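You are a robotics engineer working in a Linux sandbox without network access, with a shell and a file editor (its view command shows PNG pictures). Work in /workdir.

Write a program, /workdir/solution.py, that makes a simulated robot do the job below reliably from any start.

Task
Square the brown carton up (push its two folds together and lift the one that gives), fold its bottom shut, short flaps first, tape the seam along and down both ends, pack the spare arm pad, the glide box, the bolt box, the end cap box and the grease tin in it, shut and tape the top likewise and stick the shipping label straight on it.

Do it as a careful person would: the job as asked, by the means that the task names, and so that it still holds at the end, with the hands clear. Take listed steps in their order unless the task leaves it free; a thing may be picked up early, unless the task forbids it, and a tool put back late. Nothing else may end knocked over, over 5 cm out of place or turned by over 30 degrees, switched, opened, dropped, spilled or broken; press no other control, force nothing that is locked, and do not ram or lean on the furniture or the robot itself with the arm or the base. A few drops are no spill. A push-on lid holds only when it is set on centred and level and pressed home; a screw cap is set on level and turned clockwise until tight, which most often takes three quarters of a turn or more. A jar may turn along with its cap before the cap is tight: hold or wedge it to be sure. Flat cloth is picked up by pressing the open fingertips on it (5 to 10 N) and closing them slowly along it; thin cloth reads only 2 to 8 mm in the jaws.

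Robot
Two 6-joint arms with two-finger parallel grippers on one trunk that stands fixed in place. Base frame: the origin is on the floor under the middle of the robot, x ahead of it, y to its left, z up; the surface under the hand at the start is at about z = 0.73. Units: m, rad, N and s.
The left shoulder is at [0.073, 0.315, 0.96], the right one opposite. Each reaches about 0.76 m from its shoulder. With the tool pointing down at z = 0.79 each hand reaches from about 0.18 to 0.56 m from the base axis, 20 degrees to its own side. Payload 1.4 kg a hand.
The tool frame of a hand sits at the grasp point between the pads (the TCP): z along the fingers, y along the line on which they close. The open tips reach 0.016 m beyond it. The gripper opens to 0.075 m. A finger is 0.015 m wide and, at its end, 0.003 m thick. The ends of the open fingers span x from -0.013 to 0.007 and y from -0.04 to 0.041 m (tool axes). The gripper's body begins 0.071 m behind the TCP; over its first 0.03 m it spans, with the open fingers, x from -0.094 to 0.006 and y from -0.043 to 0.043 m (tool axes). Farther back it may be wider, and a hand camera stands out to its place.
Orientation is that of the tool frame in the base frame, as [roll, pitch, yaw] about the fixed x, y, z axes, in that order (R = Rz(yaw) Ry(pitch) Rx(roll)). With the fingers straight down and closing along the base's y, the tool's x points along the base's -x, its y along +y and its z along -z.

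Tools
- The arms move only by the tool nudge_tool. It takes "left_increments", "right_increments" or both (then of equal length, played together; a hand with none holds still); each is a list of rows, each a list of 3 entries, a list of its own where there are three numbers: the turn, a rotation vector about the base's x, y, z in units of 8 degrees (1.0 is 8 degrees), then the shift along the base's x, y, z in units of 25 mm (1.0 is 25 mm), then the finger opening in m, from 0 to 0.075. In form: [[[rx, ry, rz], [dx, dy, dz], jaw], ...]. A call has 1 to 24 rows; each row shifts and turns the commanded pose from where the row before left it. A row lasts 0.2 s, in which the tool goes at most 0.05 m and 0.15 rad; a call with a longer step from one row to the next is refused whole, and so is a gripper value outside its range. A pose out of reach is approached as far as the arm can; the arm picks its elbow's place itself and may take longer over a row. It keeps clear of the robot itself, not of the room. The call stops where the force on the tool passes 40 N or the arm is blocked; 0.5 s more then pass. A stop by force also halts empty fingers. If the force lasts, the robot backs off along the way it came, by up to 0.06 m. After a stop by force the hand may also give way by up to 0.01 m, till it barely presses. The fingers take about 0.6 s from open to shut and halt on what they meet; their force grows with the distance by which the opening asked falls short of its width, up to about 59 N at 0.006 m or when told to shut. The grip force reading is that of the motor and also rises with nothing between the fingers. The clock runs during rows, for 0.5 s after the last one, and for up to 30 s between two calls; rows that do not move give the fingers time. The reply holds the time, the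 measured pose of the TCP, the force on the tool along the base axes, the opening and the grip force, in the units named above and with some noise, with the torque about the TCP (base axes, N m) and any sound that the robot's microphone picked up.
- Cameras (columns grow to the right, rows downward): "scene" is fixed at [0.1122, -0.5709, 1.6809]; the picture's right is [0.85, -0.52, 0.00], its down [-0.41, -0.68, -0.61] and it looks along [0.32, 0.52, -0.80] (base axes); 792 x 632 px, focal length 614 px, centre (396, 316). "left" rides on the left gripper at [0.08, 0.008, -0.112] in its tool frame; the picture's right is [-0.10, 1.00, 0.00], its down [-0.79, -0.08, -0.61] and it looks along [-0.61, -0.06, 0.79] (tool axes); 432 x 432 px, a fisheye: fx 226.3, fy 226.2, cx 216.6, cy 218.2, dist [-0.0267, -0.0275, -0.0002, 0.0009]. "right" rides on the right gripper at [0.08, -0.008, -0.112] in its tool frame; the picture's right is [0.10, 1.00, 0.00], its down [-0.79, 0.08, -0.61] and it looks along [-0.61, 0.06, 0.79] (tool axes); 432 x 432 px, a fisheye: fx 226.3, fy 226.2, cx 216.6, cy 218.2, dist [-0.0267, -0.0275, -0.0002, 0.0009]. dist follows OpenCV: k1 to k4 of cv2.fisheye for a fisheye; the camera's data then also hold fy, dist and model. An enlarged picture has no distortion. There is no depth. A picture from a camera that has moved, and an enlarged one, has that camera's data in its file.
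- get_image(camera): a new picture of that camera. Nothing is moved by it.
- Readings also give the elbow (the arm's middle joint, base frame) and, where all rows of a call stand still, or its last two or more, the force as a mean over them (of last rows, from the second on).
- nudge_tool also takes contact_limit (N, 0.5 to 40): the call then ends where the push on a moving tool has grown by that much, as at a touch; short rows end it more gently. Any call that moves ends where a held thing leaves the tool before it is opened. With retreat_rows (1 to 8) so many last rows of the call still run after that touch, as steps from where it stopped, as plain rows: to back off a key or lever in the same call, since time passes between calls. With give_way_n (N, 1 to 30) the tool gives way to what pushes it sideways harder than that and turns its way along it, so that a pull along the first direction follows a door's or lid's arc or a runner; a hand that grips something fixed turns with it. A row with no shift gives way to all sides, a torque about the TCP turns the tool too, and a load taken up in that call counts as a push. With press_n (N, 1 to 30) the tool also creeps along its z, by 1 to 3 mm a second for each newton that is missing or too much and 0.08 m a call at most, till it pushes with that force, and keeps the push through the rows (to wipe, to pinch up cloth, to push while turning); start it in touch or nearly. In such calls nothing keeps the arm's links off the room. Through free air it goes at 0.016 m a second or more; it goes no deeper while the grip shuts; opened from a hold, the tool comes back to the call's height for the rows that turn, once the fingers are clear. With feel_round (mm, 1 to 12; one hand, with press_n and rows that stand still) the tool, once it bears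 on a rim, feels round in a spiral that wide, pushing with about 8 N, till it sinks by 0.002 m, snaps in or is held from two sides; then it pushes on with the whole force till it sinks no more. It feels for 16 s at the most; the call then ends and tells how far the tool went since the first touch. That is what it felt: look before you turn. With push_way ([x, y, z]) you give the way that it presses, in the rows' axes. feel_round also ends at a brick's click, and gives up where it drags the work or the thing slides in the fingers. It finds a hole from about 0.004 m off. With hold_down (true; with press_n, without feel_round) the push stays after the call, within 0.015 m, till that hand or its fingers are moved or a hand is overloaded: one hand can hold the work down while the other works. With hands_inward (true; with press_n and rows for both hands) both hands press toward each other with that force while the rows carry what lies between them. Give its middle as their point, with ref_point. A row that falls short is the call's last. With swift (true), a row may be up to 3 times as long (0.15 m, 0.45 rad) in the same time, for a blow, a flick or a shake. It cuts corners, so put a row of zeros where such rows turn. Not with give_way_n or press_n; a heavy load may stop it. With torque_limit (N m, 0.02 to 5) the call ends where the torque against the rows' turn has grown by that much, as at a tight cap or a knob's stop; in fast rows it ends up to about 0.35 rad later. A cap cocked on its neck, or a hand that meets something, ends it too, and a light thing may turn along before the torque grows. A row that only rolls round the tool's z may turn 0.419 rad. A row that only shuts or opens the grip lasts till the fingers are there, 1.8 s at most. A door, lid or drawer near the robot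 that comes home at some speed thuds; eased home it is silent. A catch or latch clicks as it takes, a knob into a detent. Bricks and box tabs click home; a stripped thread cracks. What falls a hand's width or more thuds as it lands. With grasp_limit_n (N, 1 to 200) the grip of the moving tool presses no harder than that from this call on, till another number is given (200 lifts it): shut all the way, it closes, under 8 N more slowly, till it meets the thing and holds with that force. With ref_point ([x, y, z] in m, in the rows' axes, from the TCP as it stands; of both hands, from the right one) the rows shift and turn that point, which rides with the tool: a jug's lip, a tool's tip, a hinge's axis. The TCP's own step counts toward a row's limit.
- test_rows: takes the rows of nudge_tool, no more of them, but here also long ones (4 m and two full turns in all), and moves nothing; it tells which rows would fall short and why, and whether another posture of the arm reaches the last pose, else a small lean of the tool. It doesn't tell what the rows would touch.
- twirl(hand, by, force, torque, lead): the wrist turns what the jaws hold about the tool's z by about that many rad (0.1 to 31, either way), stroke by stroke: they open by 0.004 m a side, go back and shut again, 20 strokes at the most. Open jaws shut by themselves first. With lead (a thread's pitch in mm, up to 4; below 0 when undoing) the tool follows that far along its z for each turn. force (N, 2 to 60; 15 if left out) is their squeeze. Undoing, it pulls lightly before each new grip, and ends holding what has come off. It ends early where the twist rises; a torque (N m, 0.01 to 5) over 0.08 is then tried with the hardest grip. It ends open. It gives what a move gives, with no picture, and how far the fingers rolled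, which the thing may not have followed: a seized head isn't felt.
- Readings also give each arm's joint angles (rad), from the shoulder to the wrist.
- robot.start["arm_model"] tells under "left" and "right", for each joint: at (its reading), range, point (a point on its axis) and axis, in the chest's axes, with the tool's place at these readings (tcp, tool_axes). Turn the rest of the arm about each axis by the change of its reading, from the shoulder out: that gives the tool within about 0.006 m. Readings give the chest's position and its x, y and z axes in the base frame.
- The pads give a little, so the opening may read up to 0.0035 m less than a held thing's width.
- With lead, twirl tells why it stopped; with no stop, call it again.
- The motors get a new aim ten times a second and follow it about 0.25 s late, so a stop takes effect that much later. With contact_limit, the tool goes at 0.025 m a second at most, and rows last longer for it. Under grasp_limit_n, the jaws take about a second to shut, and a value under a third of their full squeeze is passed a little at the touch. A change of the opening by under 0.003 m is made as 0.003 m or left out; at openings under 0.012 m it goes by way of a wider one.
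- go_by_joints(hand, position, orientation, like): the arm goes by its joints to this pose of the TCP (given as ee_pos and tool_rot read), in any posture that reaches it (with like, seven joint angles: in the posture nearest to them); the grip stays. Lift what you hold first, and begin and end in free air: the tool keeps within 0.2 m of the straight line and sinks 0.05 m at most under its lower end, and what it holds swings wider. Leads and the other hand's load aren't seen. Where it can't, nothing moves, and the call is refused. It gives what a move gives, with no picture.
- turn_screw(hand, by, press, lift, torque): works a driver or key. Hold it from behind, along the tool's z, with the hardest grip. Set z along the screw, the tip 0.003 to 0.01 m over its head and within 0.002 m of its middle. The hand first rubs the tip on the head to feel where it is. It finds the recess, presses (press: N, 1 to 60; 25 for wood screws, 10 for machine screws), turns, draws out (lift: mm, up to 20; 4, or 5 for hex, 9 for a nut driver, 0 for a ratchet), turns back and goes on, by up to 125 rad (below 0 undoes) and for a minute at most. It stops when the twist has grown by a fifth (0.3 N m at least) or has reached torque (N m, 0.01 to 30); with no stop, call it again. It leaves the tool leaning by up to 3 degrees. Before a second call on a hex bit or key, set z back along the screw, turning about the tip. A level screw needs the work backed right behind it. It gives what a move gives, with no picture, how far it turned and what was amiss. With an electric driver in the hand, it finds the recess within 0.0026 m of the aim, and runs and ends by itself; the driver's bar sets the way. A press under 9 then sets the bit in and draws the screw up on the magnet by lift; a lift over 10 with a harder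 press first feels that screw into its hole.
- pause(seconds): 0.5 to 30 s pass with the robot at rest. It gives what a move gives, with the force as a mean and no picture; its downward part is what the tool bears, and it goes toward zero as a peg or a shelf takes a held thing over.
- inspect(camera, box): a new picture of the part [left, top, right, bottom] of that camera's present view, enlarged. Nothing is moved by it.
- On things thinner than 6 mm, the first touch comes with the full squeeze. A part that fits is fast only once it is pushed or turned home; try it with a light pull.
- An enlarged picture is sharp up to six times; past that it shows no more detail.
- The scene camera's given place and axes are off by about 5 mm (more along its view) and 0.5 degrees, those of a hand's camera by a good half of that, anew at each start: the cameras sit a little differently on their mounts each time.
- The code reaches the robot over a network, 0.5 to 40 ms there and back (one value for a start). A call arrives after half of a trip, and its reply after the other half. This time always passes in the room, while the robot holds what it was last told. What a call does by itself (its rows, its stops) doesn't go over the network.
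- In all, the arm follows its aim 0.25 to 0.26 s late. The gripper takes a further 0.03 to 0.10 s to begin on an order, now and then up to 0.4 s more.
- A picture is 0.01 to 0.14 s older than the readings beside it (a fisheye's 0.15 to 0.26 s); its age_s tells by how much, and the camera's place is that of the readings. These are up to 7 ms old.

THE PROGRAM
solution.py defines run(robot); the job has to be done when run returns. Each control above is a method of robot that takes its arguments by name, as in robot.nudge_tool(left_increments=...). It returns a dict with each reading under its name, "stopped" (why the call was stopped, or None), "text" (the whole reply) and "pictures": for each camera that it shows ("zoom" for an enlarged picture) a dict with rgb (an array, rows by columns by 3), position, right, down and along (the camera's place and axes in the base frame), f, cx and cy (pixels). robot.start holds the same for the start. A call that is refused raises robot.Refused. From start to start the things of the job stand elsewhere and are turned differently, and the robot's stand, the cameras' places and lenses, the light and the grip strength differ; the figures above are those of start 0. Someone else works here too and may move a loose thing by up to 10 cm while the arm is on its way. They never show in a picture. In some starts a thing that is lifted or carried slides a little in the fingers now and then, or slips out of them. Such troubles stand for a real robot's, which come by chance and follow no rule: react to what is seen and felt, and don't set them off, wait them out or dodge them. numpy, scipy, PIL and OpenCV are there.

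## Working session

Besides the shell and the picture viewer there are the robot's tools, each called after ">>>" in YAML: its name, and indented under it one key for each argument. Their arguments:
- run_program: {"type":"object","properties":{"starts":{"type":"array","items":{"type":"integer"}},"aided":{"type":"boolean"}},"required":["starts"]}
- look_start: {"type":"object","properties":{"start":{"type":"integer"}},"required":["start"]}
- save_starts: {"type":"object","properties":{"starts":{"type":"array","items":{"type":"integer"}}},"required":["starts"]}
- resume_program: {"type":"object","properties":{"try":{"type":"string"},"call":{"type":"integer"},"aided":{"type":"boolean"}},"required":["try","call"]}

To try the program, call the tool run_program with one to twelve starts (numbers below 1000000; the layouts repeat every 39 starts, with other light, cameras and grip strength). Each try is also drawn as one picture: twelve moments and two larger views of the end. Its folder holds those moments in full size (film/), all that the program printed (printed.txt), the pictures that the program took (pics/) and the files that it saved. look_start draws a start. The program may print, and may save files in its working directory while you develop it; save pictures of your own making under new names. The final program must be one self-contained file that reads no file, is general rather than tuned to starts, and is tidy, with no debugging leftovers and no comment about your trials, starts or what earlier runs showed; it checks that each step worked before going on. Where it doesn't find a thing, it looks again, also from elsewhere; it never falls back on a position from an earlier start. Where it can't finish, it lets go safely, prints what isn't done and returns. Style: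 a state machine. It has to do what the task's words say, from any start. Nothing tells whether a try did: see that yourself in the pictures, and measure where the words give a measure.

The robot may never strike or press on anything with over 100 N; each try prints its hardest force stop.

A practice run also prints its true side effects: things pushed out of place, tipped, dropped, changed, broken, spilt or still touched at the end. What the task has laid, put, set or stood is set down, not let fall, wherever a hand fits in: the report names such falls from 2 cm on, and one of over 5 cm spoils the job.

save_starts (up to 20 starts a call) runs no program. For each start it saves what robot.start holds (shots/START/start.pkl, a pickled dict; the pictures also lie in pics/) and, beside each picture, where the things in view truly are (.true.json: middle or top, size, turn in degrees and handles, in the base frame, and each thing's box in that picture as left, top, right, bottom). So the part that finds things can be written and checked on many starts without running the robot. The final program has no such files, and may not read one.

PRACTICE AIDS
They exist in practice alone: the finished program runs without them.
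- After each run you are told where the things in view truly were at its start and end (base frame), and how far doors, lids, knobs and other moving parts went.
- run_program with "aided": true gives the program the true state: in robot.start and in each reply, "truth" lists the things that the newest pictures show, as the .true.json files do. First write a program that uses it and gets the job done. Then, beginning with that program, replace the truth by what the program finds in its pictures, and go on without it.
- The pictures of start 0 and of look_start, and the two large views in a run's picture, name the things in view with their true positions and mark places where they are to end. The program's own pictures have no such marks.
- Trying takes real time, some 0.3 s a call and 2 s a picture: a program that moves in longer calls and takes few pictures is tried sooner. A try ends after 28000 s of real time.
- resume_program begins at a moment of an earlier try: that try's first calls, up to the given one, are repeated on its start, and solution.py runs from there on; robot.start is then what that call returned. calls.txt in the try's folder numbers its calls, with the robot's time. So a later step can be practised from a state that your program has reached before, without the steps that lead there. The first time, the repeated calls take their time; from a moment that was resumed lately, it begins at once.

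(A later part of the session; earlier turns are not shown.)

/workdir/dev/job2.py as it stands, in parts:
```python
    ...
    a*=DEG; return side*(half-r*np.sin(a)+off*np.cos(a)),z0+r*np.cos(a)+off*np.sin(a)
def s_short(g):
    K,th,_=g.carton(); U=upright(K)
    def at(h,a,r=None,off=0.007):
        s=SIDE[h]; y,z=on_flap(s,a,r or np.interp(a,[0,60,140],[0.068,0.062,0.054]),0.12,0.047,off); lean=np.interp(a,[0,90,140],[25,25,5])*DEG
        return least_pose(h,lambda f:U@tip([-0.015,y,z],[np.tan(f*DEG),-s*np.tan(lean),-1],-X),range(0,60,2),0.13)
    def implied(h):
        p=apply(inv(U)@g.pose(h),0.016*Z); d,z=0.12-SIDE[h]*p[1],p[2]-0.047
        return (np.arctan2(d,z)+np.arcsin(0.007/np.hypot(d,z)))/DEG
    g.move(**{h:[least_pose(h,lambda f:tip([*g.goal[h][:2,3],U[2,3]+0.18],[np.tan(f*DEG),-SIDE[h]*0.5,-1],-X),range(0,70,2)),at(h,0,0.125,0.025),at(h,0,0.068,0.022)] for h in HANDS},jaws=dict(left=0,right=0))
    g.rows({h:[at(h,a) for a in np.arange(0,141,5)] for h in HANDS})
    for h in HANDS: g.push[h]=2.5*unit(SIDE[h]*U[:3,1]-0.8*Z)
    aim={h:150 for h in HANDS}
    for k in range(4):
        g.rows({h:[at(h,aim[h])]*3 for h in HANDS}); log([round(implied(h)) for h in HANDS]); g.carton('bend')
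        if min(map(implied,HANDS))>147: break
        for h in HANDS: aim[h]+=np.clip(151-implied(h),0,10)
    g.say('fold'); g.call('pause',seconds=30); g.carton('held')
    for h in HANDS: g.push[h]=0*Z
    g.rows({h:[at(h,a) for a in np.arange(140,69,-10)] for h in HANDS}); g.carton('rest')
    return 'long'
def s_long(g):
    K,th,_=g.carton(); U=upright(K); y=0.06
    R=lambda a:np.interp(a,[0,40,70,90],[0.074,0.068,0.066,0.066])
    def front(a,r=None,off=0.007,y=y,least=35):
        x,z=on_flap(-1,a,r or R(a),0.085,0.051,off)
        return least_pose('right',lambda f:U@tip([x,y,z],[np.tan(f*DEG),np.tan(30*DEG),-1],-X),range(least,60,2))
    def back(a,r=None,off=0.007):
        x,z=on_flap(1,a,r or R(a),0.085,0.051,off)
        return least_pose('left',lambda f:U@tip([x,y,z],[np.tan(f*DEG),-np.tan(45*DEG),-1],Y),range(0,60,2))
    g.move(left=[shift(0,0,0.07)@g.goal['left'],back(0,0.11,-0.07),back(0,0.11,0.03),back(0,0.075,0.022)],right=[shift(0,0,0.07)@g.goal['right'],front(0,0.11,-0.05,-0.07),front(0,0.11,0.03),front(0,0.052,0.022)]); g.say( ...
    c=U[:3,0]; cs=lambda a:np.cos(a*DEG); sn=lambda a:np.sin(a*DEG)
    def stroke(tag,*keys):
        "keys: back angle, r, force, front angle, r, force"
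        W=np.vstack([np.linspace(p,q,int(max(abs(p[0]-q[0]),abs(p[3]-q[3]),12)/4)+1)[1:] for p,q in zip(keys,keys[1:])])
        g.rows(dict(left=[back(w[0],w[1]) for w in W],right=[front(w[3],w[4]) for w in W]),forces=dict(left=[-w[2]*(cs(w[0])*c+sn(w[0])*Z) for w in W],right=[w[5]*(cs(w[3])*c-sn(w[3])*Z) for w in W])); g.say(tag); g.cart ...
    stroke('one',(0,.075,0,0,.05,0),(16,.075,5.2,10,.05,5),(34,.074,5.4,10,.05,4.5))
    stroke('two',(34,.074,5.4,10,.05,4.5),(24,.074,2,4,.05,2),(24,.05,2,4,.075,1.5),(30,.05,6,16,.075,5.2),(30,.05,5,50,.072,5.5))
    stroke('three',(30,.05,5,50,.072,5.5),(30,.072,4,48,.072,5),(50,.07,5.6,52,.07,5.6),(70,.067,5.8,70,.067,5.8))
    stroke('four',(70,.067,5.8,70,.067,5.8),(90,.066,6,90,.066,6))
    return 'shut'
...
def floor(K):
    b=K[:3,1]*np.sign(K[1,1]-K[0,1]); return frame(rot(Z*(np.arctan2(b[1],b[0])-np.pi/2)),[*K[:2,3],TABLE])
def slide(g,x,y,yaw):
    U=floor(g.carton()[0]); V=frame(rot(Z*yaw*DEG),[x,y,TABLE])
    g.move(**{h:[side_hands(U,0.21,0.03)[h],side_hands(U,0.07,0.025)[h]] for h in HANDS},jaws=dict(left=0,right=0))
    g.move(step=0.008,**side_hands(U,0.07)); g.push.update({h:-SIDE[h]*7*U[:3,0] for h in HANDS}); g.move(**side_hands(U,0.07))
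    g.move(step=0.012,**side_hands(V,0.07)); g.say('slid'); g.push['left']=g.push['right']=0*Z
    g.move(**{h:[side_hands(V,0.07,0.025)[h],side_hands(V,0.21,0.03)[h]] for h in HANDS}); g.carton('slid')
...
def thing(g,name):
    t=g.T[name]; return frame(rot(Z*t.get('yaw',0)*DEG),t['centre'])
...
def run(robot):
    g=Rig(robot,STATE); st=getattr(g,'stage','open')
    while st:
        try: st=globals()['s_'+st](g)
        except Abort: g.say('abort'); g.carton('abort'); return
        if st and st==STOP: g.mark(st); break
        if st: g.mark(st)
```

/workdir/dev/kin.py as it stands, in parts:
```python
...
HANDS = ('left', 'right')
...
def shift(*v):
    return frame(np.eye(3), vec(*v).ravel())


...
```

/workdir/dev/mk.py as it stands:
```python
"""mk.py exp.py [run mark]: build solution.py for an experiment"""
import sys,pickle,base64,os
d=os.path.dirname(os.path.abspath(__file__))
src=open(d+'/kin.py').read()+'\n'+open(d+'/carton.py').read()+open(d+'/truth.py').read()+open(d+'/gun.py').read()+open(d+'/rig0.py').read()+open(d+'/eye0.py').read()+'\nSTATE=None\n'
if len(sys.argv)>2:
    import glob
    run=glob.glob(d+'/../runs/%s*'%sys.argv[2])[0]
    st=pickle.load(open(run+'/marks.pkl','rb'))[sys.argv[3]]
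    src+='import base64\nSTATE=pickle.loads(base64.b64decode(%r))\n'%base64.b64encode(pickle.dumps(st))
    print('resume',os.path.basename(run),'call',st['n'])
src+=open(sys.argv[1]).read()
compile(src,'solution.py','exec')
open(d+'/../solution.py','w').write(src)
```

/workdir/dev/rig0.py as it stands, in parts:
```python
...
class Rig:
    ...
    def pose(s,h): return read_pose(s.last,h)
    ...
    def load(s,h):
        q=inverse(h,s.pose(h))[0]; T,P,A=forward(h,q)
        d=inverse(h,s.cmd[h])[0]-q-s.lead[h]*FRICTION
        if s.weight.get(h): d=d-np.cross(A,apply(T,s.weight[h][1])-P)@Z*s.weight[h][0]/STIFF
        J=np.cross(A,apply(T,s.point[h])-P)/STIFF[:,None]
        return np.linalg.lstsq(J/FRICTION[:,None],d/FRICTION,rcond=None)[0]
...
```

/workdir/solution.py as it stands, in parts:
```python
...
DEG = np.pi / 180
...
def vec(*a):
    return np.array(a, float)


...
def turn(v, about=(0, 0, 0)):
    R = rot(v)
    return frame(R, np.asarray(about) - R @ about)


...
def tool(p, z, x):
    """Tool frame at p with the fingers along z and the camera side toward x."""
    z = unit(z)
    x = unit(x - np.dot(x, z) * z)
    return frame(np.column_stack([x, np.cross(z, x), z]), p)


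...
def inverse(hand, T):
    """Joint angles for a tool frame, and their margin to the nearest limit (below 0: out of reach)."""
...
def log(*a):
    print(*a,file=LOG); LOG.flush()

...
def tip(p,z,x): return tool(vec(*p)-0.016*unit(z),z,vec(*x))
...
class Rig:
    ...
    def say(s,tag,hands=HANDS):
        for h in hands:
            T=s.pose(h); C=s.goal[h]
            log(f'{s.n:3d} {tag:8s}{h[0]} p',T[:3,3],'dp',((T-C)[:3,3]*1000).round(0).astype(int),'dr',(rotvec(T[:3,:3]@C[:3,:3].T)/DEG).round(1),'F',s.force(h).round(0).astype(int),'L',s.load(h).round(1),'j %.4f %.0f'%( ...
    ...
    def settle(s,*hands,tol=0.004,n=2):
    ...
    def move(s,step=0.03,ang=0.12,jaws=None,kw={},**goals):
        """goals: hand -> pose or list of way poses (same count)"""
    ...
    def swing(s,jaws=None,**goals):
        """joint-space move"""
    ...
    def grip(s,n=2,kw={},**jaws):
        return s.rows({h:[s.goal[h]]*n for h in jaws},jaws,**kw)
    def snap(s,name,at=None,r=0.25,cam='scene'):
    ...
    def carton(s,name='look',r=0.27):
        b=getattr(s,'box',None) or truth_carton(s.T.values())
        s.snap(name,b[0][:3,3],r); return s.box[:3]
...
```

>>> resume_program:
  try: "055_start5"
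  call: 395
  aided: true

```text
start 5: the program crashed; ended at 632 s after 9 calls; force stops 0; side effects: order board was pushed out of place; spares carton left top is still touched; picture: runs/057_start5/film.png
truly, at the start (base frame, m): brown carton middle [0.44, 0.025, 0.732], turned -90.0 degrees; spare arm pad middle [0.52, 0.318, 0.754], turned 90.0 degrees; brown carton inside top [0.395, 0.025, 0.818], turned -90.0 degrees; glide box middle [0.73, 0.278, 0.761], turned 90.0 degrees; bolt box middle [0.635, 0.273, 0.757], turned 90.0 degrees; end cap box middle [0.73, 0.373, 0.759], turned 180.0 degrees; grease tin middle [0.625, 0.368, 0.757], turned 90.0 degrees; shipping label middle [0.535, -0.515, 0.817], turned -90.0 degrees; brown carton back bottom flap middle [0.346, -0.145, 0.742], turned to 0.0 degrees (shut 90.0, open 0.0); brown carton front bottom flap middle [0.346, 0.025, 0.732], turned to 0.0 degrees (shut 90.0, open 0.0); brown carton back wall middle [0.44, -0.145, 0.742], turned to 178.0 degrees (shut 90.0, open 0.0); brown carton left bottom flap middle [0.35, 0.06, 0.739], turned to 0.0 degrees (shut 90.0, open 0.0); brown carton left wall middle [0.44, 0.06, 0.739], turned to 2.0 degrees (shut 90.0, open 0.0); brown carton back top flap middle [0.534, -0.145, 0.742], turned to 0.0 degrees (shut 90.0, open 0.0); brown carton front top flap middle [0.534, 0.025, 0.732], turned to 0.0 degrees (shut 90.0, open 0.0); brown carton left top flap middle [0.53, 0.06, 0.739], turned to 0.0 degrees (shut 90.0, open 0.0)
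truly, at the end (base frame, m): brown carton middle [0.362, -0.062, 0.782], turned 135.0 degrees; spare arm pad middle [0.456, 0.02, 0.749], turned -45.0 degrees; brown carton inside top [0.423, 0.0, 0.738], turned 135.0 degrees; glide box middle [0.398, -0.021, 0.754], turned 138.0 degrees; bolt box middle [0.449, 0.023, 0.776], turned 45.0 degrees; end cap box middle [0.48, 0.381, 0.759], turned -179.0 degrees; grease tin middle [0.382, 0.376, 0.757], turned 89.0 degrees; brown carton left top flap middle [0.515, -0.091, 0.872], turned to -10.7 degrees (shut 90.0, open 0.0); brown carton left wall middle [0.509, -0.085, 0.782], turned to 89.2 degrees (shut 90.0, open 0.0); brown carton right wall middle [0.336, 0.087, 0.782], turned to 89.2 degrees (shut 90.0, open 0.0); brown carton right bottom flap middle [0.367, 0.057, 0.736], turned to 89.9 degrees (shut 90.0, open 0.0); brown carton right top flap middle [0.336, 0.087, 0.872], turned to 0.0 degrees (shut 90.0, open 0.0); brown carton front bottom flap middle [0.392, -0.031, 0.732], turned to 90.1 degrees (shut 90.0, open 0.0); brown carton front top flap middle [0.361, -0.062, 0.876], turned to -1.4 degrees (shut 90.0, open 0.0); brown carton back bottom flap middle [0.452, 0.033, 0.732], turned to 90.1 degrees (shut 90.0, open 0.0); brown carton back wall middle [0.483, 0.063, 0.782], turned to 90.8 degrees (shut 90.0, open 0.0)
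truly, parts that move: brown carton back bottom flap turns from 90 (shut) to 0 (open) degrees: 0 at the start, 0 to 90.2 on the way, 90.1 at the end; brown carton front bottom flap turns from 90 (shut) to 0 (open) degrees: 0 at the start, 0 to 90.2 on the way, 90.1 at the end; brown carton back wall turns from 90 (shut) to 0 (open) degrees: 178 at the start, 90.8 to 178 on the way, 90.8 at the end; brown carton left bottom flap turns from 90 (shut) to 0 (open) degrees: 0 at the start, 0 to 89.9 on the way, 89.9 at the end; brown carton left wall turns from 90 (shut) to 0 (open) degrees: 2 at the start, 2 to 89.2 on the way, 89.2 at the end; brown carton back top flap turns from 90 (shut) to 0 (open) degrees: 0 at the start, -1.4 to 0 on the way, -1.4 at the end; brown carton front top flap turns from 90 (shut) to 0 (open) degrees: 0 at the start, -1.4 to 0 on the way, -1.4 at the end; brown carton left top flap turns from 90 (shut) to 0 (open) degrees: 0 at the start, -10.7 to 10.7 on the way, -10.7 at the end
solution.py:449: RuntimeWarning: invalid value encountered in arcsin
  return (np.arctan2(d,z)+np.arcsin(0.007/np.hypot(d,z)))/DEG
Traceback (most recent call last):
  File "solution.py", line 619, in run
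    try: st=globals()['s_'+st](g)
            ~~~~~~~~~~~~~~~~~~^^^
  File "solution.py", line 455, in s_short
    g.rows({h:[at(h,aim[h])]*3 for h in HANDS}); log([round(implied(h)) for h in HANDS]); g.carton('bend')
                                                      ~~~~~^^^^^^^^^^^^
ValueError: cannot convert float NaN to integer
```

```bash
cd /workdir; dev/v 4 0.33 's*_held.png s*_rest.png s*_before.png s*_four.png s*_let.png s*_all.png' 2>&1| sed 's/a\[.*\] b\[/b[/; s/open 89 bot:[0-9/]*//' | cut -c1-120 
```

```text
/workdir/runs/057_start5
     s01_look K [ 0.459 -0.037  0.782] b[ 0.75 -0.66  0.  ]  top:-1/-1/-1/0
   unreachable left 0 [-0.199  1.201  0.24   1.393 -0.915 -0.041]
[146, 98]
     s02_bend K [0.422 0.001 0.782] b[ 0.71 -0.7  -0.  ]  top:-1/4/-1/0
[160, 98]
     s03_bend K [0.422 0.001 0.782] b[ 0.71 -0.7  -0.  ]  top:-1/-4/-1/0
ls: cannot access 's*_held.png': No such file or directory
ls: cannot access 's*_rest.png': No such file or directory
ls: cannot access 's*_before.png': No such file or directory
ls: cannot access 's*_four.png': No such file or directory
ls: cannot access 's*_let.png': No such file or directory
ls: cannot access 's*_all.png': No such file or directory
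Traceback (most recent call last):
  File "/workdir/dev/montage.py", line 15, in <module>
    montage(sys.argv[4:],sys.argv[1],int(sys.argv[2]),float(sys.argv[3]))
    ~~~~~~~^^^^^^^^^^^^^^^^^^^^^^^^^^^^^^^^^^^^^^^^^^^^^^^^^^^^^^^^^^^^^^
  File "/workdir/dev/montage.py", line 4, in montage
    h=max(i.shape[0] for i in ims); w=max(i.shape[1] for i in ims)
ValueError: max() iterable argument is empty
```

```bash
cd /workdir; Q=1 dev/v 2 0.6 's01*.png s02*.png'; python3 - <<'E'
import pickle,numpy as np
np.set_printoptions(precision=3,suppress=True,linewidth=170)
for c,r in pickle.load(open('/workdir/runs/057_start5/hist.pkl','rb'))[:4]:
    print(*[(c[h][:3,3],np.array(r[h+'_ee_pos']),r[h+'_contact_force']) for h in('left','right')])
E
```

```text
/workdir/runs/057_start5
(array([0.343, 0.049, 0.906]), array([0.343, 0.048, 0.934]), [1.5, -0.6, 2.8]) (array([ 0.557, -0.15 ,  0.901]), array([ 0.562, -0.149,  0.911]), [-13.2, -0.6, -2.5])
(array([ 0.409, -0.008,  0.867]), array([ 0.402, -0.004,  0.892]), [-2.2, 4.0, 0.2]) (array([ 0.501, -0.095,  0.869]), array([ 0.508, -0.099,  0.875]), [7.7, -0.5, 2.3])
(array([0.395, 0.004, 0.806]), array([0.393, 0.006, 0.833]), [-7.4, 5.7, -0.4]) (array([ 0.507, -0.102,  0.802]), array([ 0.507, -0.103,  0.847]), [-12.7, -7.0, 10.8])
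(array([0.377, 0.02 , 0.8  ]), array([0.379, 0.018, 0.819]), [6.3, -3.0, -0.4]) (array([ 0.524, -0.121,  0.791]), array([ 0.517, -0.114,  0.848]), [-11.5, -5.0, 13.5])
```

View /workdir/view/m.png

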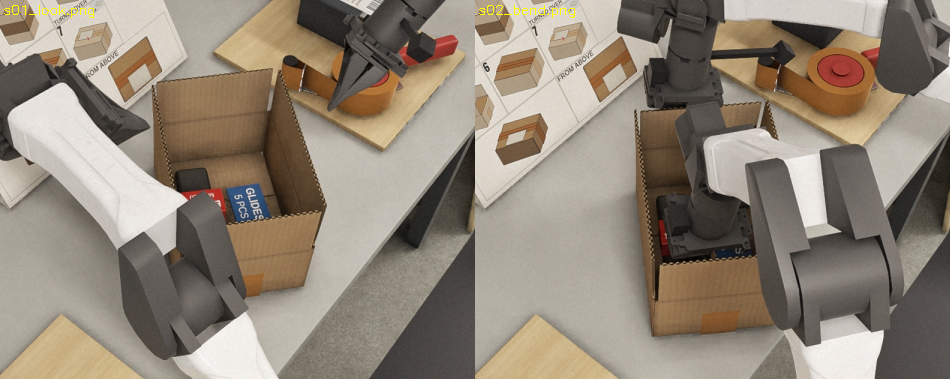

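```bash
cd /workdir/dev; python3 - <<'E'
s=open('job2.py').read()
s=s.replace("def s_short(g):\n","def s_short(g):\n    if g.n==395:\n        for h in HANDS: g.cmd[h]=g.goal[h]=g.pose(h); g.bias[h]=np.zeros(6); g.lead[h]=np.zeros(6)\n")
open('job2.py','w').write(s)
E
python3 mk.py job2.py 055 short
```

```text
resume 055_start5 call 395
```

>>> resume_program:
  try: "055_start5"
  call: 395
  aided: true

```text
start 5: the program ran to its end; ended at 667 s after 18 calls; force stops 0; side effects: order board was pushed out of place; picture: runs/058_start5/film.png
truly, at the start (base frame, m): brown carton middle [0.44, 0.025, 0.732], turned -90.0 degrees; spare arm pad middle [0.52, 0.318, 0.754], turned 90.0 degrees; brown carton inside top [0.395, 0.025, 0.818], turned -90.0 degrees; glide box middle [0.73, 0.278, 0.761], turned 90.0 degrees; bolt box middle [0.635, 0.273, 0.757], turned 90.0 degrees; end cap box middle [0.73, 0.373, 0.759], turned 180.0 degrees; grease tin middle [0.625, 0.368, 0.757], turned 90.0 degrees; shipping label middle [0.535, -0.515, 0.817], turned -90.0 degrees; brown carton back bottom flap middle [0.346, -0.145, 0.742], turned to 0.0 degrees (shut 90.0, open 0.0); brown carton front bottom flap middle [0.346, 0.025, 0.732], turned to 0.0 degrees (shut 90.0, open 0.0); brown carton back wall middle [0.44, -0.145, 0.742], turned to 178.0 degrees (shut 90.0, open 0.0); brown carton left bottom flap middle [0.35, 0.06, 0.739], turned to 0.0 degrees (shut 90.0, open 0.0); brown carton left wall middle [0.44, 0.06, 0.739], turned to 2.0 degrees (shut 90.0, open 0.0); brown carton back top flap middle [0.534, -0.145, 0.742], turned to 0.0 degrees (shut 90.0, open 0.0); brown carton front top flap middle [0.534, 0.025, 0.732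], turned to 0.0 degrees (shut 90.0, open 0.0); brown carton left top flap middle [0.53, 0.06, 0.739], turned to 0.0 degrees (shut 90.0, open 0.0)
truly, at the end (base frame, m): brown carton middle [0.403, -0.102, 0.782], turned 139.0 degrees; spare arm pad middle [0.491, -0.014, 0.749], turned -42.0 degrees; glide box middle [0.436, -0.059, 0.754], turned 141.0 degrees; bolt box middle [0.484, -0.011, 0.776], turned 48.0 degrees; end cap box middle [0.48, 0.381, 0.759], turned -179.0 degrees; grease tin middle [0.382, 0.376, 0.757], turned 89.0 degrees; shipping label middle [0.535, -0.515, 0.817], turned -90.0 degrees; brown carton left top flap middle [0.519, -0.088, 0.832], turned to 85.9 degrees (shut 90.0, open 0.0); brown carton right top flap middle [0.401, 0.016, 0.832], turned to 85.9 degrees (shut 90.0, open 0.0); brown carton front top flap middle [0.403, -0.103, 0.876], turned to -1.5 degrees (shut 90.0, open 0.0); brown carton back top flap middle [0.517, 0.031, 0.876], turned to -1.4 degrees (shut 90.0, open 0.0); brown carton left wall middle [0.551, -0.116, 0.782], turned to 89.2 degrees (shut 90.0, open 0.0); brown carton right wall middle [0.368, 0.044, 0.782], turned to 89.2 degrees (shut 90.0, open 0.0); brown carton left bottom flap middle [0.519, -0.088, 0.735], turned to 89.8 degrees (shut 90.0, open 0.0); brown carton back wall middle [0.516, 0.03, 0.782], turned to 90.8 degrees (shut 90.0, open 0.0); brown carton right bottom flap middle [0.401, 0.016, 0.735], turned to 89.8 degrees (shut 90.0, open 0.0)
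truly, parts that move: brown carton back bottom flap turns from 90 (shut) to 0 (open) degrees: 0 at the start, 0 to 0 on the way, 0 at the end; brown carton front bottom flap turns from 90 (shut) to 0 (open) degrees: 0 at the start, 0 to 90.2 on the way, 90 at the end; brown carton back wall turns from 90 (shut) to 0 (open) degrees: 178 at the start, 90.8 to 178 on the way, 90.8 at the end; brown carton left bottom flap turns from 90 (shut) to 0 (open) degrees: 0 at the start, 0 to 89.9 on the way, 89.8 at the end; brown carton left wall turns from 90 (shut) to 0 (open) degrees: 2 at the start, 2 to 89.2 on the way, 89.2 at the end; brown carton back top flap turns from 90 (shut) to 0 (open) degrees: 0 at the start, -1.4 to 0 on the way, -1.4 at the end; brown carton front top flap turns from 90 (shut) to 0 (open) degrees: 0 at the start, -1.7 to 0 on the way, -1.5 at the end; brown carton left top flap turns from 90 (shut) to 0 (open) degrees: 0 at the start, -1.4 to 141.1 on the way, 85.9 at the end
```

```bash
cd /workdir; dev/v 4 0.33 's*_held.png s*_rest.png s*_before.png s*_four.png s*_let.png s*_all.png' 2>&1| sed 's/a\[.*\] b\[/b[/; s/open 89 bot:[0-9/]*//' | cut -c1-110 
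```

```text
/workdir/runs/058_start5
     s01_look K [ 0.459 -0.037  0.782] b[ 0.75 -0.66  0.  ]  top:-1/-1/-1/0
[124, 132]
     s02_bend K [ 0.459 -0.036  0.782] b[ 0.75 -0.66  0.  ]  top:-1/122/-1/116
[143, 149]
     s03_bend K [ 0.459 -0.036  0.782] b[ 0.75 -0.66  0.  ]  top:-2/141/-1/134
[151, 150]
     s04_bend K [ 0.459 -0.036  0.782] b[ 0.75 -0.66  0.  ]  top:-2/141/-1/141
405 fold    l p [0.382 0.017 0.808] dp [10 -3 14] dr [-0.1 -2.2 -1.4] F [ 8 -7  0] L [-1.1 -0.7 -7. ] j 0.0000
405 fold    r p [ 0.516 -0.114  0.809] dp [-6  0 13] dr [1.  2.1 1.5] F [-15  -2   1] L [ 3.8 -0.2 -9.3] j 0.0
     s05_held K [ 0.459 -0.036  0.782] b[ 0.75 -0.66  0.  ]  top:-2/141/-1/141
     s06_rest K [ 0.46  -0.036  0.782] b[ 0.75 -0.66 -0.  ]  top:-2/86/-1/86
MARK long call 410
     s07_look K [ 0.46  -0.036  0.782] b[ 0.75 -0.66 -0.  ]  top:-2/86/-1/86
   unreachable right 1 [ 0.29   1.203  0.24   1.638  0.531 -0.473]
   ! 412 nudge_tool {'right hand out of reach, approached as far as the arm can': 'row 2 (row 2: joint 4 at it
clock: 666.9
left_ee_pos: [0.4023, -0.0006, 0.9356]
left_tool_rot: [-2.693, 0.03, -2.307]
left_contact_force: [-1.1, -0.5, -2.6]
left_ft_torque: [0.05, -0.09, 0.04]
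left_opening: 0.0
left_finger_force: 22.7
left_joint angles: [0.616, 0.34, 0.0, 1.693, 0.658, 1.545, 1.449]
left_elbow: [0.1481, 0.2379, 1.2089]
right_ee_pos: [0.5082, -0.0972, 0.9156]
right_tool_rot: [2.702, 0.356, -2.402]
right_contact_force: [-9.6, -2.1, -0.7]
right_ft_torque: [-0.09, -0.17, 0.0]
right_opening: 0.0
right_finger_force: 40.2
right_joint angles: [0.284, 1.121, 0.0, 0.405, 1.503, 1.021, -0.504]
right_elbow: [0.307, 
412 abort   l p [ 0.402 -0.001  0.936] dp [ -8 -16 -15] dr [-20.2  31.   51.8] F [-1  0 -3] L [ 0.4 -2.  -6.4]
412 abort   r p [ 0.508 -0.097  0.916] dp [ 16  16 -35] dr [-6.8 -0.9  5.3] F [-10  -2  -1] L [ 7.4 -2.5 12.4]
     s08_abort K [ 0.46  -0.036  0.782] b[ 0.75 -0.66  0.  ]  top:-2/86/-1/86
ls: cannot access 's*_before.png': No such file or directory
ls: cannot access 's*_four.png': No such file or directory
ls: cannot access 's*_let.png': No such file or directory
ls: cannot access 's*_all.png': No such file or directory
```

```bash
cd /workdir/dev; python3 - <<'E'
s=open('job2.py').read()
s=s.replace("right=[shift(0,0,0.07)@g.goal['right'],front(0,0.11,-0.05,-0.07)","right=[front(0,0.075,-0.08,-0.06),front(0,0.11,-0.05,-0.07)")
open('job2.py','w').write(s)
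E
python3 mk.py job2.py 058 long
```

```text
resume 058_start5 call 410
```

>>> resume_program:
  try: "058_start5"
  call: 410
  aided: true

```text
start 5: the program ran to its end; ended at 832 s after 95 calls; force stops 0; side effects: order board was pushed out of place; picture: runs/059_start5/film.png
truly, at the start (base frame, m): brown carton middle [0.44, 0.025, 0.732], turned -90.0 degrees; spare arm pad middle [0.52, 0.318, 0.754], turned 90.0 degrees; brown carton inside top [0.395, 0.025, 0.818], turned -90.0 degrees; glide box middle [0.73, 0.278, 0.761], turned 90.0 degrees; bolt box middle [0.635, 0.273, 0.757], turned 90.0 degrees; end cap box middle [0.73, 0.373, 0.759], turned 180.0 degrees; grease tin middle [0.625, 0.368, 0.757], turned 90.0 degrees; shipping label middle [0.535, -0.515, 0.817], turned -90.0 degrees; brown carton back bottom flap middle [0.346, -0.145, 0.742], turned to 0.0 degrees (shut 90.0, open 0.0); brown carton front bottom flap middle [0.346, 0.025, 0.732], turned to 0.0 degrees (shut 90.0, open 0.0); brown carton back wall middle [0.44, -0.145, 0.742], turned to 178.0 degrees (shut 90.0, open 0.0); brown carton left bottom flap middle [0.35, 0.06, 0.739], turned to 0.0 degrees (shut 90.0, open 0.0); brown carton left wall middle [0.44, 0.06, 0.739], turned to 2.0 degrees (shut 90.0, open 0.0); brown carton back top flap middle [0.534, -0.145, 0.742], turned to 0.0 degrees (shut 90.0, open 0.0); brown carton front top flap middle [0.534, 0.025, 0.732], turned to 0.0 degrees (shut 90.0, open 0.0); brown carton left top flap middle [0.53, 0.06, 0.739], turned to 0.0 degrees (shut 90.0, open 0.0)
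truly, at the end (base frame, m): brown carton middle [0.404, -0.105, 0.782], turned 140.0 degrees; glide box middle [0.435, -0.06, 0.754], turned 143.0 degrees; end cap box middle [0.48, 0.381, 0.759], turned -179.0 degrees; grease tin middle [0.382, 0.376, 0.757], turned 89.0 degrees; shipping label middle [0.535, -0.515, 0.817], turned -90.0 degrees; red tape gun middle [0.439, -0.41, 0.771], turned 63.0 degrees; order board middle [0.365, 0.324, 0.736], turned 91.0 degrees; brown carton front top flap middle [0.431, -0.071, 0.833], turned to 90.2 degrees (shut 90.0, open 0.0); brown carton left top flap middle [0.518, -0.088, 0.829], turned to 90.0 degrees (shut 90.0, open 0.0); packing board middle [0.52, -0.445, 0.736], turned -90.0 degrees; brown carton left wall middle [0.552, -0.115, 0.782], turned to 89.2 degrees (shut 90.0, open 0.0); label feeder middle [0.561, -0.515, 0.779], turned -90.0 degrees; brown carton left bottom flap middle [0.518, -0.088, 0.735], turned to 89.7 degrees (shut 90.0, open 0.0); brown carton back top flap middle [0.485, -0.003, 0.833], turned to 90.1 degrees (shut 90.0, open 0.0); brown carton right top flap middle [0.398, 0.014, 0.829], turned to 90.0 degrees (shut 90.0, open 0.0); teal work t-shirt middle [0.477, 0.622, 0.774], its own corners (two of the hem, then the upper outer ends) [[0.383, 0.614, 0.734], [0.488, 0.642, 0.732], [0.397, 0.494, 0.742], [0.408, 0.682, 0.731]], the middle of its top edge [0.588, 0.59, 0.734], 12% lying open
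truly, parts that move: brown carton back bottom flap turns from 90 (shut) to 0 (open) degrees: 0 at the start, 0 to 0 on the way, 0 at the end; brown carton front bottom flap turns from 90 (shut) to 0 (open) degrees: 0 at the start, 0 to 90.2 on the way, 90 at the end; brown carton back wall turns from 90 (shut) to 0 (open) degrees: 178 at the start, 90.8 to 178 on the way, 90.8 at the end; brown carton left bottom flap turns from 90 (shut) to 0 (open) degrees: 0 at the start, 0 to 89.9 on the way, 89.7 at the end; brown carton left wall turns from 90 (shut) to 0 (open) degrees: 2 at the start, 2 to 89.2 on the way, 89.2 at the end; brown carton back top flap turns from 90 (shut) to 0 (open) degrees: 0 at the start, -1.4 to 90.1 on the way, 90.1 at the end; brown carton front top flap turns from 90 (shut) to 0 (open) degrees: 0 at the start, -1.7 to 90.3 on the way, 90.2 at the end; brown carton left top flap turns from 90 (shut) to 0 (open) degrees: 0 at the start, -1.4 to 141.1 on the way, 90 at the end
```

```bash
cd /workdir; dev/v 4 0.33 's*_held.png s*_before.png s*_four.png s*_let.png s*_all.png' 2>&1| sed 's/a\[.*\] b\[/b[/; s/open 89 bot:[0-9/]*//' | cut -c1-110 | head -70
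```

```text
/workdir/runs/059_start5
     s01_look K [ 0.46  -0.036  0.782] b[ 0.75 -0.66 -0.  ]  top:-2/86/-1/86
413 before  l p [0.476 0.096 0.929] dp [ 0  5 10] dr [ 1.6 -1.6 -0.5] F [1 0 3] L [ 2.1 -2.2 -2.8] j 0.0000 23
413 before  r p [ 0.342 -0.091  0.905] dp [-2 -3  8] dr [0.2 0.7 1. ] F [ 1 -2  3] L [ 1.5  4.6 -4.9] j 0.0000
     s02_before K [ 0.46  -0.036  0.782] b[ 0.75 -0.66 -0.  ]  top:-2/86/-1/86
415 one     l p [0.439 0.055 0.918] dp [1 6 9] dr [ 1.6 -1.4 -1.4] F [9 1 3] L [ 0.1 -7.1 -7.7] j 0.0000 23
415 one     r p [ 0.362 -0.073  0.905] dp [ 2 -3  9] dr [ 0.5 -0.3  1.2] F [-9 -6  0] L [ 4.1  8.2 -6. ] j 0.0
     s03_one K [ 0.459 -0.038  0.782] b[ 0.77 -0.64 -0.  ]  top:11/86/23/86
417 two     l p [0.447 0.06  0.906] dp [-3 -1 15] dr [ 0.3 -1.7 -2. ] F [2 4 6] L [ 1.8 -6.4 -8.6] j 0.0000 23
417 two     r p [ 0.391 -0.039  0.904] dp [-1 -6  8] dr [-0.5  0.8  1. ] F [-9 -6  3] L [ 4.   7.3 -8.2] j 0.0
     s04_two K [ 0.459 -0.037  0.782] b[ 0.77 -0.64  0.  ]  top:45/88/20/86
419 three   l p [0.422 0.036 0.885] dp [ 0  7 11] dr [ 1.8 -1.5 -0.8] F [1 2 8] L [  3.6  -6.6 -12.9] j 0.0000
419 three   r p [ 0.399 -0.029  0.885] dp [ 1 -3 10] dr [-0.  -0.2  1.1] F [-4 -4  6] L [ 2.7  5.2 -8.8] j 0.0
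     s05_three K [ 0.459 -0.037  0.782] b[ 0.77 -0.64 -0.  ]  top:62/88/54/88
421 four    l p [0.421 0.038 0.861] dp [ 3 13  9] dr [ 3.  -1.9  0.1] F [2 1 8] L [  5.   -6.2 -14.3] j 0.0000
421 four    r p [ 0.403 -0.023  0.861] dp [ 2 -2  9] dr [ 0.3 -0.7  0.9] F [1 0 8] L [ 0.9  2.6 -8.5] j 0.0000
     s06_four K [ 0.459 -0.037  0.782] b[ 0.77 -0.64  0.  ]  top:83/89/73/89
MARK shut call 423
     s07_look K [ 0.459 -0.037  0.782] b[ 0.77 -0.64  0.  ]  top:84/89/73/89
     s08_let K [ 0.459 -0.038  0.782] b[ 0.77 -0.64  0.  ]  top:50/88/44/88
MARK gun call 428
     s09_gun K [ 0.459 -0.038  0.782] b[ 0.77 -0.64  0.  ]  top:50/88/44/88
435 grip    r p [ 0.407 -0.492  0.767] dp [ 0 -2  0] dr [-0.2 -0.3 -0.4] F [0 0 5] L [ 1.1  0.8 -3.6] j 0.0218
     s10_regrip K [ 0.459 -0.038  0.782] b[ 0.77 -0.64  0.  ]  top:50/88/44/88
MARK hold call 438
     s11_look K [ 0.459 -0.037  0.782] b[ 0.77 -0.64  0.  ]  top:50/88/44/88
     s12_above K [ 0.459 -0.038  0.782] b[ 0.77 -0.64  0.  ]  top:50/88/44/88
444 held    l p [0.391 0.015 0.843] dp [-13   7  -6] dr [ 1.2  2.3 -0.1] F [-1  2 17] L [  5.9  -5.5 -22.4] j 
     s13_held K [ 0.459 -0.038  0.782] b[ 0.77 -0.64  0.  ]  top:90/88/89/90
MARK tape call 446
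     s14_look K [ 0.459 -0.038  0.782] b[ 0.77 -0.64  0.  ]  top:90/88/90/90
   unreachable right 2 [-0.694  0.544  1.074  1.56   0.206  1.397]
   ! 448 nudge_tool {'right hand out of reach, approached as far as the arm can': 'row 3 (row 3: joint 4 at it
     s15_gun K [ 0.459 -0.038  0.782] b[ 0.77 -0.64  0.  ]  top:90/88/90/90
    gun moved [  4.156   3.288 -11.265]
   [  -4. -135.   -2.] [ 2.7  3.2 -1.3] 
   [  -4. -131.   -2.] [ 1.7  6.  -0.1] rip
   [  -1. -130.   24.] [1.4 5.8 0.6] snap, rip
   [  -0. -130.   44.] [1.1 5.8 0.6] rip
   [  -1. -131.   57.] [ 1.4  0.9 -0.2] 
   [  -0. -133.   71.] [ 1.9  0.4 -0.3] 
   [  -2. -112.   68.] [ 1.8  0.2 -0.2] 
   [ -7. -95.  63.] [ 1.7  0.7 -7. ] rip
   [ -7. -78.  62.] [ 2.1  0.8 -7.7] rip
   [ -9. -58.  63.] [ 3.   0.8 -8.4] rip
   [ -9. -37.  63.] [ 3.8  0.7 -9.6] rip
   [ -8. -18.  63.] [ 3.7  0.7 -9.5] rip
   [-7.  1. 63.] [ 3.6  0.8 -9.4] rip
   [-8. 20. 63.] [  5.2   0.2 -11.5] 
   [-9. 40. 63.] [ 3.1  0.2 -8.7] rip
   [-10.  57.  62.] [ 2.2  0.5 -7.2] rip
   [-9. 79. 61.] [ 1.1  0.8 -5.5] 
     s16_gun K [ 0.459 -0.037  0.782] b[ 0.77 -0.64  0.  ]  top:90/88/90/90
    gun moved [ 1.419 -6.633 -7.475]
   [-13.  89.  66.] [ 2.2  0.7 -6.8] 
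   [ -8. 114.  66.] [ 1.5  0.8 -6.2] snap, rip
   [-11. 113.  70.] [1.6 0.2 1. ] 
   [-10. 129.  71.] [1.3 0.3 1.1] 
   [-11. 136.  60.] [1.3 0.3 0.9] 
   [ -8. 138.  43.] [0.8 0.8 1.5] 
   [-11. 129.  45.] [ 0.5 -1.8  0.7] rip
   [-13. 128.  46.] [ 0.6 -4.7  0.7] 
   [-14. 128.  22.] [ 1.  -5.1 -0.4] rip
   [-14. 129.   4.] [ 1.2 -5.2 -0.5] 
   [-12. 127.   0.] [ 1.3 -4.4 -0.1] snap, rip
   [ -8. 164.   5.] [1.  0.4 0.9] 
   ! 492 nudge_tool {'heard': 'snap'}
     s17_all K [ 0.458 -0.037  0.782] b[ 0.77 -0.64  0.  ]  top:90/90/90/90
MARK park call 495
     s18_gun K [ 0.458 -0.037  0.782] b[ 0.77 -0.64  0.  ]  top:90/90/90/90
```

```bash
cd /workdir
grep -o '"name": "[^"]*"' start0/pics/*.json | sort | uniq | head; cat start0/pics/000_scene.json | head -c 600; grep -l goal shots/*/pics/*.json | head -3; tail -2 runs/059_start5/log.txt; python3 - <<'E'
import cv2
im=cv2.imread('/workdir/runs/057_start5/s01_look.png'); print(im.shape)
a=cv2.imread('/workdir/runs/051_start5/s07_lying.png')
import glob
print(glob.glob('/workdir/view/*')[:30])
E
```

```text
{"position": [0.1122, -0.5709, 1.6809], "right": [0.8538, -0.5205, 0.0], "down": [-0.4139, -0.6789, -0.6065], "along": [0.3157, 0.5178, -0.7951], "f": 614.0, "cx": 396.0, "cy": 316.0, "age_s": 0.085}    gun moved [0.712 0.343 1.652]
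MARK drag call 505
(632, 792, 3)
['/workdir/view/m2.png', '/workdir/view/m.png']
```

```bash
cd /workdir/dev; cat > e16.py <<'E'
def s_label(g):
    g.snap('leaflet',vec(0.78,-0.05,0.79),0.09)
    slide(g,0.47,-0.06,88); g.swing(left=tool([0.38,0.36,0.98],[0.2,0,-1],-X))
    L=thing(g,'shipping label')@turn(Z*90*DEG); phi=20*DEG
    def grab(L,back=0,up=0): return max((L@tip([-0.057+0.018-back,0,up],[np.cos(phi),0,-np.sin(phi)],s*Y) for s in(-1,)),key=lambda T:inverse('right',T)[1])
    for s in(1,-1): log(inverse('right',L@tip([-0.04,0,0],[np.cos(phi),0,-np.sin(phi)],s*Y)))
    g.swing(right=grab(L,0.05,0.06),jaws=dict(right=0.03)); g.move(right=grab(L,0.035,0)); g.settle('right'); g.snap('before',cam='right'); g.move(right=grab(L),step=0.01); g.settle('right'); g.snap('in',cam='right')
    g.grip(n=5,right=0,kw=dict(grasp_limit_n=20)); g.say('pinch',['right']); g.snap('pinch',L[:3,3],0.12)
    g.move(right=grab(L,0.02,0.015),step=0.008); g.say('peel',['right']); g.snap('peel',L[:3,3],0.12); g.move(right=[grab(L,0.07,0.03),grab(L,0.08,0.09)],step=0.015); g.say('off',['right']); g.snap('off',g.pose('right')[:3,3]+[0.04,0,0],0.12); g.snap('off',cam='right'); log(g.T['shipping label'])
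    g.L=L
    return 'stick'
def s_stick(g):
    U=floor(g.carton()[0]); L=U@shift(-0.04,0,0.107)@turn(-Z*90*DEG); phi=20*DEG
    grab=lambda back=0,up=0:L@tip([-0.057+0.018-back,0,up],[np.cos(phi),0,-np.sin(phi)],-Y)
    g.swing(right=grab(0,0.08)); g.snap('over',L[:3,3],0.14); g.move(right=grab(0,0.035),step=0.01); g.snap('low',L[:3,3],0.14); g.move(right=grab(0,0.008),step=0.008); g.say('down',['right']); g.snap('down',L[:3,3],0.14); log(g.T['shipping label'])
    g.grip(n=3,right=0.008); g.snap('open',L[:3,3],0.14); g.move(right=[grab(0.03,0.008),grab(0.05,0.06)],step=0.008); g.snap('away',L[:3,3],0.14); log(g.T['shipping label'],L[:3,3])
    return 'end'
STOP='end'
E
cat job2.py e16.py > /tmp/e16.py; python3 mk.py /tmp/e16.py 059 drag; sed -i "s/st=getattr(g,'stage','open')/st='label'/" ../solution.py
```

```text
resume 059_start5 call 505
```

>>> resume_program:
  try: "059_start5"
  call: 505
  aided: true

```text
start 5: the program ran to its end; ended at 885 s after 39 calls; force stops 0; side effects: order board was pushed out of place; picture: runs/060_start5/film.png
truly, at the start (base frame, m): brown carton middle [0.44, 0.025, 0.732], turned -90.0 degrees; spare arm pad middle [0.52, 0.318, 0.754], turned 90.0 degrees; brown carton inside top [0.395, 0.025, 0.818], turned -90.0 degrees; glide box middle [0.73, 0.278, 0.761], turned 90.0 degrees; bolt box middle [0.635, 0.273, 0.757], turned 90.0 degrees; end cap box middle [0.73, 0.373, 0.759], turned 180.0 degrees; grease tin middle [0.625, 0.368, 0.757], turned 90.0 degrees; shipping label middle [0.535, -0.515, 0.817], turned -90.0 degrees; brown carton back bottom flap middle [0.346, -0.145, 0.742], turned to 0.0 degrees (shut 90.0, open 0.0); brown carton front bottom flap middle [0.346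, 0.025, 0.732], turned to 0.0 degrees (shut 90.0, open 0.0); brown carton back wall middle [0.44, -0.145, 0.742], turned to 178.0 degrees (shut 90.0, open 0.0); brown carton left bottom flap middle [0.35, 0.06, 0.739], turned to 0.0 degrees (shut 90.0, open 0.0); brown carton left wall middle [0.44, 0.06, 0.739], turned to 2.0 degrees (shut 90.0, open 0.0); brown carton back top flap middle [0.534, -0.145, 0.742], turned to 0.0 degrees (shut 90.0, open 0.0); brown carton front top flap middle [0.534, 0.025, 0.732], turned to 0.0 degrees (shut 90.0, open 0.0); brown carton left top flap middle [0.53, 0.06, 0.739], turned to 0.0 degrees (shut 90.0, open 0.0)
truly, at the end (base frame, m): brown carton middle [0.488, -0.147, 0.782], turned -169.0 degrees; spare arm pad middle [0.473, -0.024, 0.749], turned 10.0 degrees; glide box middle [0.474, -0.095, 0.754], turned -167.0 degrees; bolt box middle [0.466, -0.028, 0.776], turned 100.0 degrees; end cap box middle [0.48, 0.381, 0.759], turned -179.0 degrees; grease tin middle [0.382, 0.376, 0.757], turned 89.0 degrees; shipping label middle [0.468, -0.11, 0.835], turned -80.0 degrees; brown carton right top flap middle [0.393, -0.076, 0.829], turned to 89.9 degrees (shut 90.0, open 0.0); brown carton right wall middle [0.351, -0.085, 0.782], turned to 89.2 degrees (shut 90.0, open 0.0); brown carton front top flap middle [0.48, -0.105, 0.833], turned to 90.2 degrees (shut 90.0, open 0.0); brown carton back top flap middle [0.462, -0.02, 0.833], turned to 90.1 degrees (shut 90.0, open 0.0); brown carton right bottom flap middle [0.393, -0.076, 0.735], turned to 89.7 degrees (shut 90.0, open 0.0); brown carton left top flap middle [0.548, -0.048, 0.829], turned to 89.9 degrees (shut 90.0, open 0.0); brown carton back wall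 middle [0.453, 0.023, 0.782], turned to 90.8 degrees (shut 90.0, open 0.0); brown carton left bottom flap middle [0.548, -0.048, 0.735], turned to 89.7 degrees (shut 90.0, open 0.0); order board middle [0.365, 0.324, 0.736], turned 91.0 degrees
truly, parts that move: brown carton back bottom flap turns from 90 (shut) to 0 (open) degrees: 0 at the start, 0 to 0 on the way, 0 at the end; brown carton front bottom flap turns from 90 (shut) to 0 (open) degrees: 0 at the start, 0 to 0 on the way, 0 at the end; brown carton back wall turns from 90 (shut) to 0 (open) degrees: 178 at the start, 90.8 to 178 on the way, 90.8 at the end; brown carton left bottom flap turns from 90 (shut) to 0 (open) degrees: 0 at the start, 0 to 89.8 on the way, 89.7 at the end; brown carton left wall turns from 90 (shut) to 0 (open) degrees: 2 at the start, 2 to 89.2 on the way, 89.2 at the end; brown carton back top flap turns from 90 (shut) to 0 (open) degrees: 0 at the start, -1.4 to 90.1 on the way, 90.1 at the end; brown carton front top flap turns from 90 (shut) to 0 (open) degrees: 0 at the start, -1.5 to 90.3 on the way, 90.2 at the end; brown carton left top flap turns from 90 (shut) to 0 (open) degrees: 0 at the start, 0 to 90 on the way, 89.9 at the end
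```

```bash
cd /workdir; dev/v 4 0.38 's*_leaflet.png s*_in.png s*_pinch.png s*_peel.png s*_off.png s*_over.png s*_low.png s*_down.png s*_open.png s*_away.png' 2>&1| grep -v '^     s' | cut -c1-200 | head -70
```

```text
/workdir/runs/060_start5
511 slid    l p [0.419 0.033 0.796] dp [-46 -12 -12] dr [-0.9  9.1 -5. ] F [ 5  2 -4] L [ 2.1 -4.8  1.3] j 0.0000 17
511 slid    r p [ 0.492 -0.164  0.817] dp [22  0  5] dr [-0.1 -7.8 -1.9] F [-9 -2  2] L [-1.2  3.8  1. ] j 0.0000 40
   unreachable right 3 [-0.054  1.045  0.916  1.545  0.692  0.768]
(array([-0.776,  0.789,  2.2  , -0.947,  0.719,  1.247]), np.float64(0.5889067720954166))
(array([-0.575,  0.734,  2.45 , -1.204,  0.537, -1.789]), np.float64(0.27001926278736454))
   unreachable right 0 [-0.083  1.003  0.8    1.645  0.687  0.658]
525 pinch   r p [ 0.483 -0.514  0.834] dp [ 2  1 11] dr [-2.5 -1.8  0.5] F [ 0 -1 -2] L [ 1.4 -0.8 -1. ] j 0.0004 35
527 peel    r p [ 0.457 -0.511  0.828] dp [-4  4 -9] dr [0.4 1.6 0.4] F [ 3  0 -7] L [ 1.8 -0.9  1.1] j 0.0004 35
529 off     r p [ 0.402 -0.514  0.907] dp [ 1  1 -5] dr [ 0.6  1.1 -0. ] F [ 1  2 -6] L [-2.   0.2  3. ] j 0.0004 35
{'name': 'shipping label', 'centre': [0.445, -0.515, 0.871], 'size': [0.076, 0.114, 0.0], 'yaw': -90.0, 'tilt': 37, 'foot_top_z': [0.838, 0.904], 'at': 531}
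MARK stick call 532
538 down    r p [ 0.421 -0.114  0.847] dp [-4 -2 -3] dr [-0.3  0.9 -0.7] F [-3 -2  6] L [5.6 1.7 0.2] j 0.0004 35
{'name': 'shipping label', 'centre': [0.47, -0.11, 0.842], 'size': [0.076, 0.114, 0.0], 'yaw': -80.0, 'tilt': 0, 'foot_top_z': [0.835, 0.849], 'at': 539}
{'name': 'shipping label', 'centre': [0.468, -0.11, 0.835], 'size': [0.076, 0.114, 0.0], 'yaw': -80.0, 'tilt': 0, 'foot_top_z': [0.835, 0.836], 'at': 543} [ 0.477 -0.101  0.837]
MARK end call 544
```

View /workdir/view/m.png

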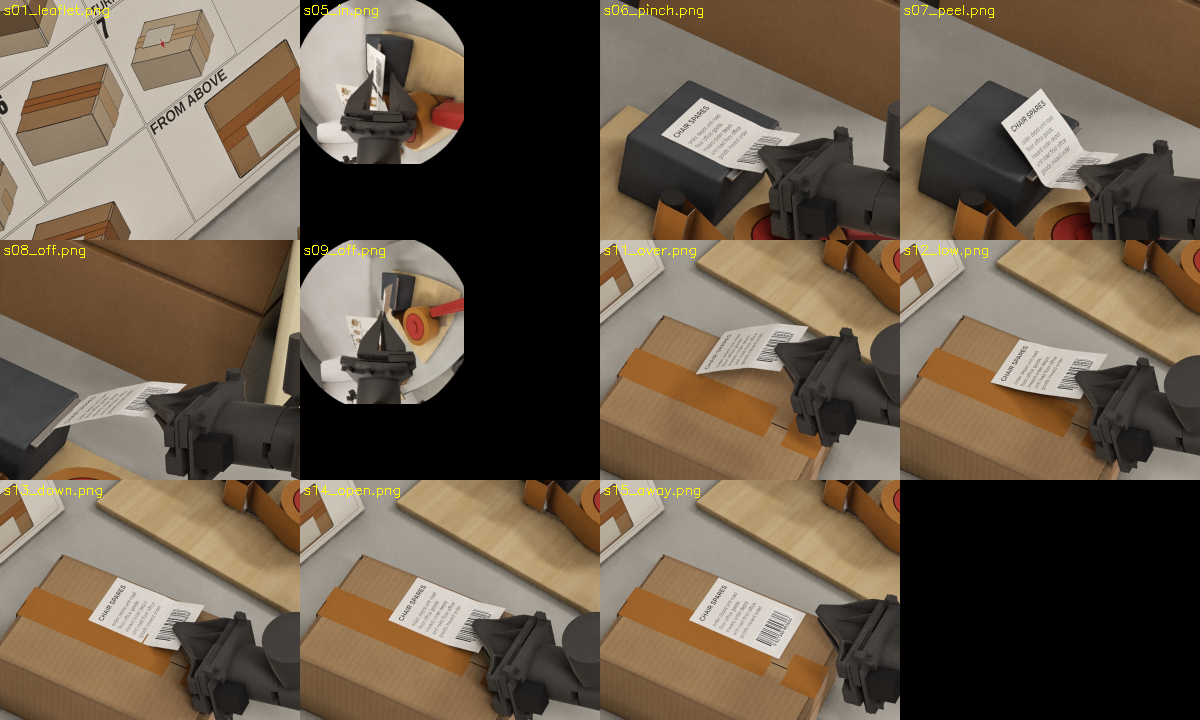

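```bash
cd /workdir
python3 - <<'E'
import cv2,numpy as np
ims=[cv2.resize(cv2.imread(f'/workdir/shots/{n}/pics/000_scene.png'),(316,252),interpolation=cv2.INTER_AREA) for n in range(20)]
cv2.imwrite('/workdir/view/m.png',np.vstack([np.hstack(ims[i:i+5]) for i in range(0,20,5)]))
E
```

```text
(no output)
```

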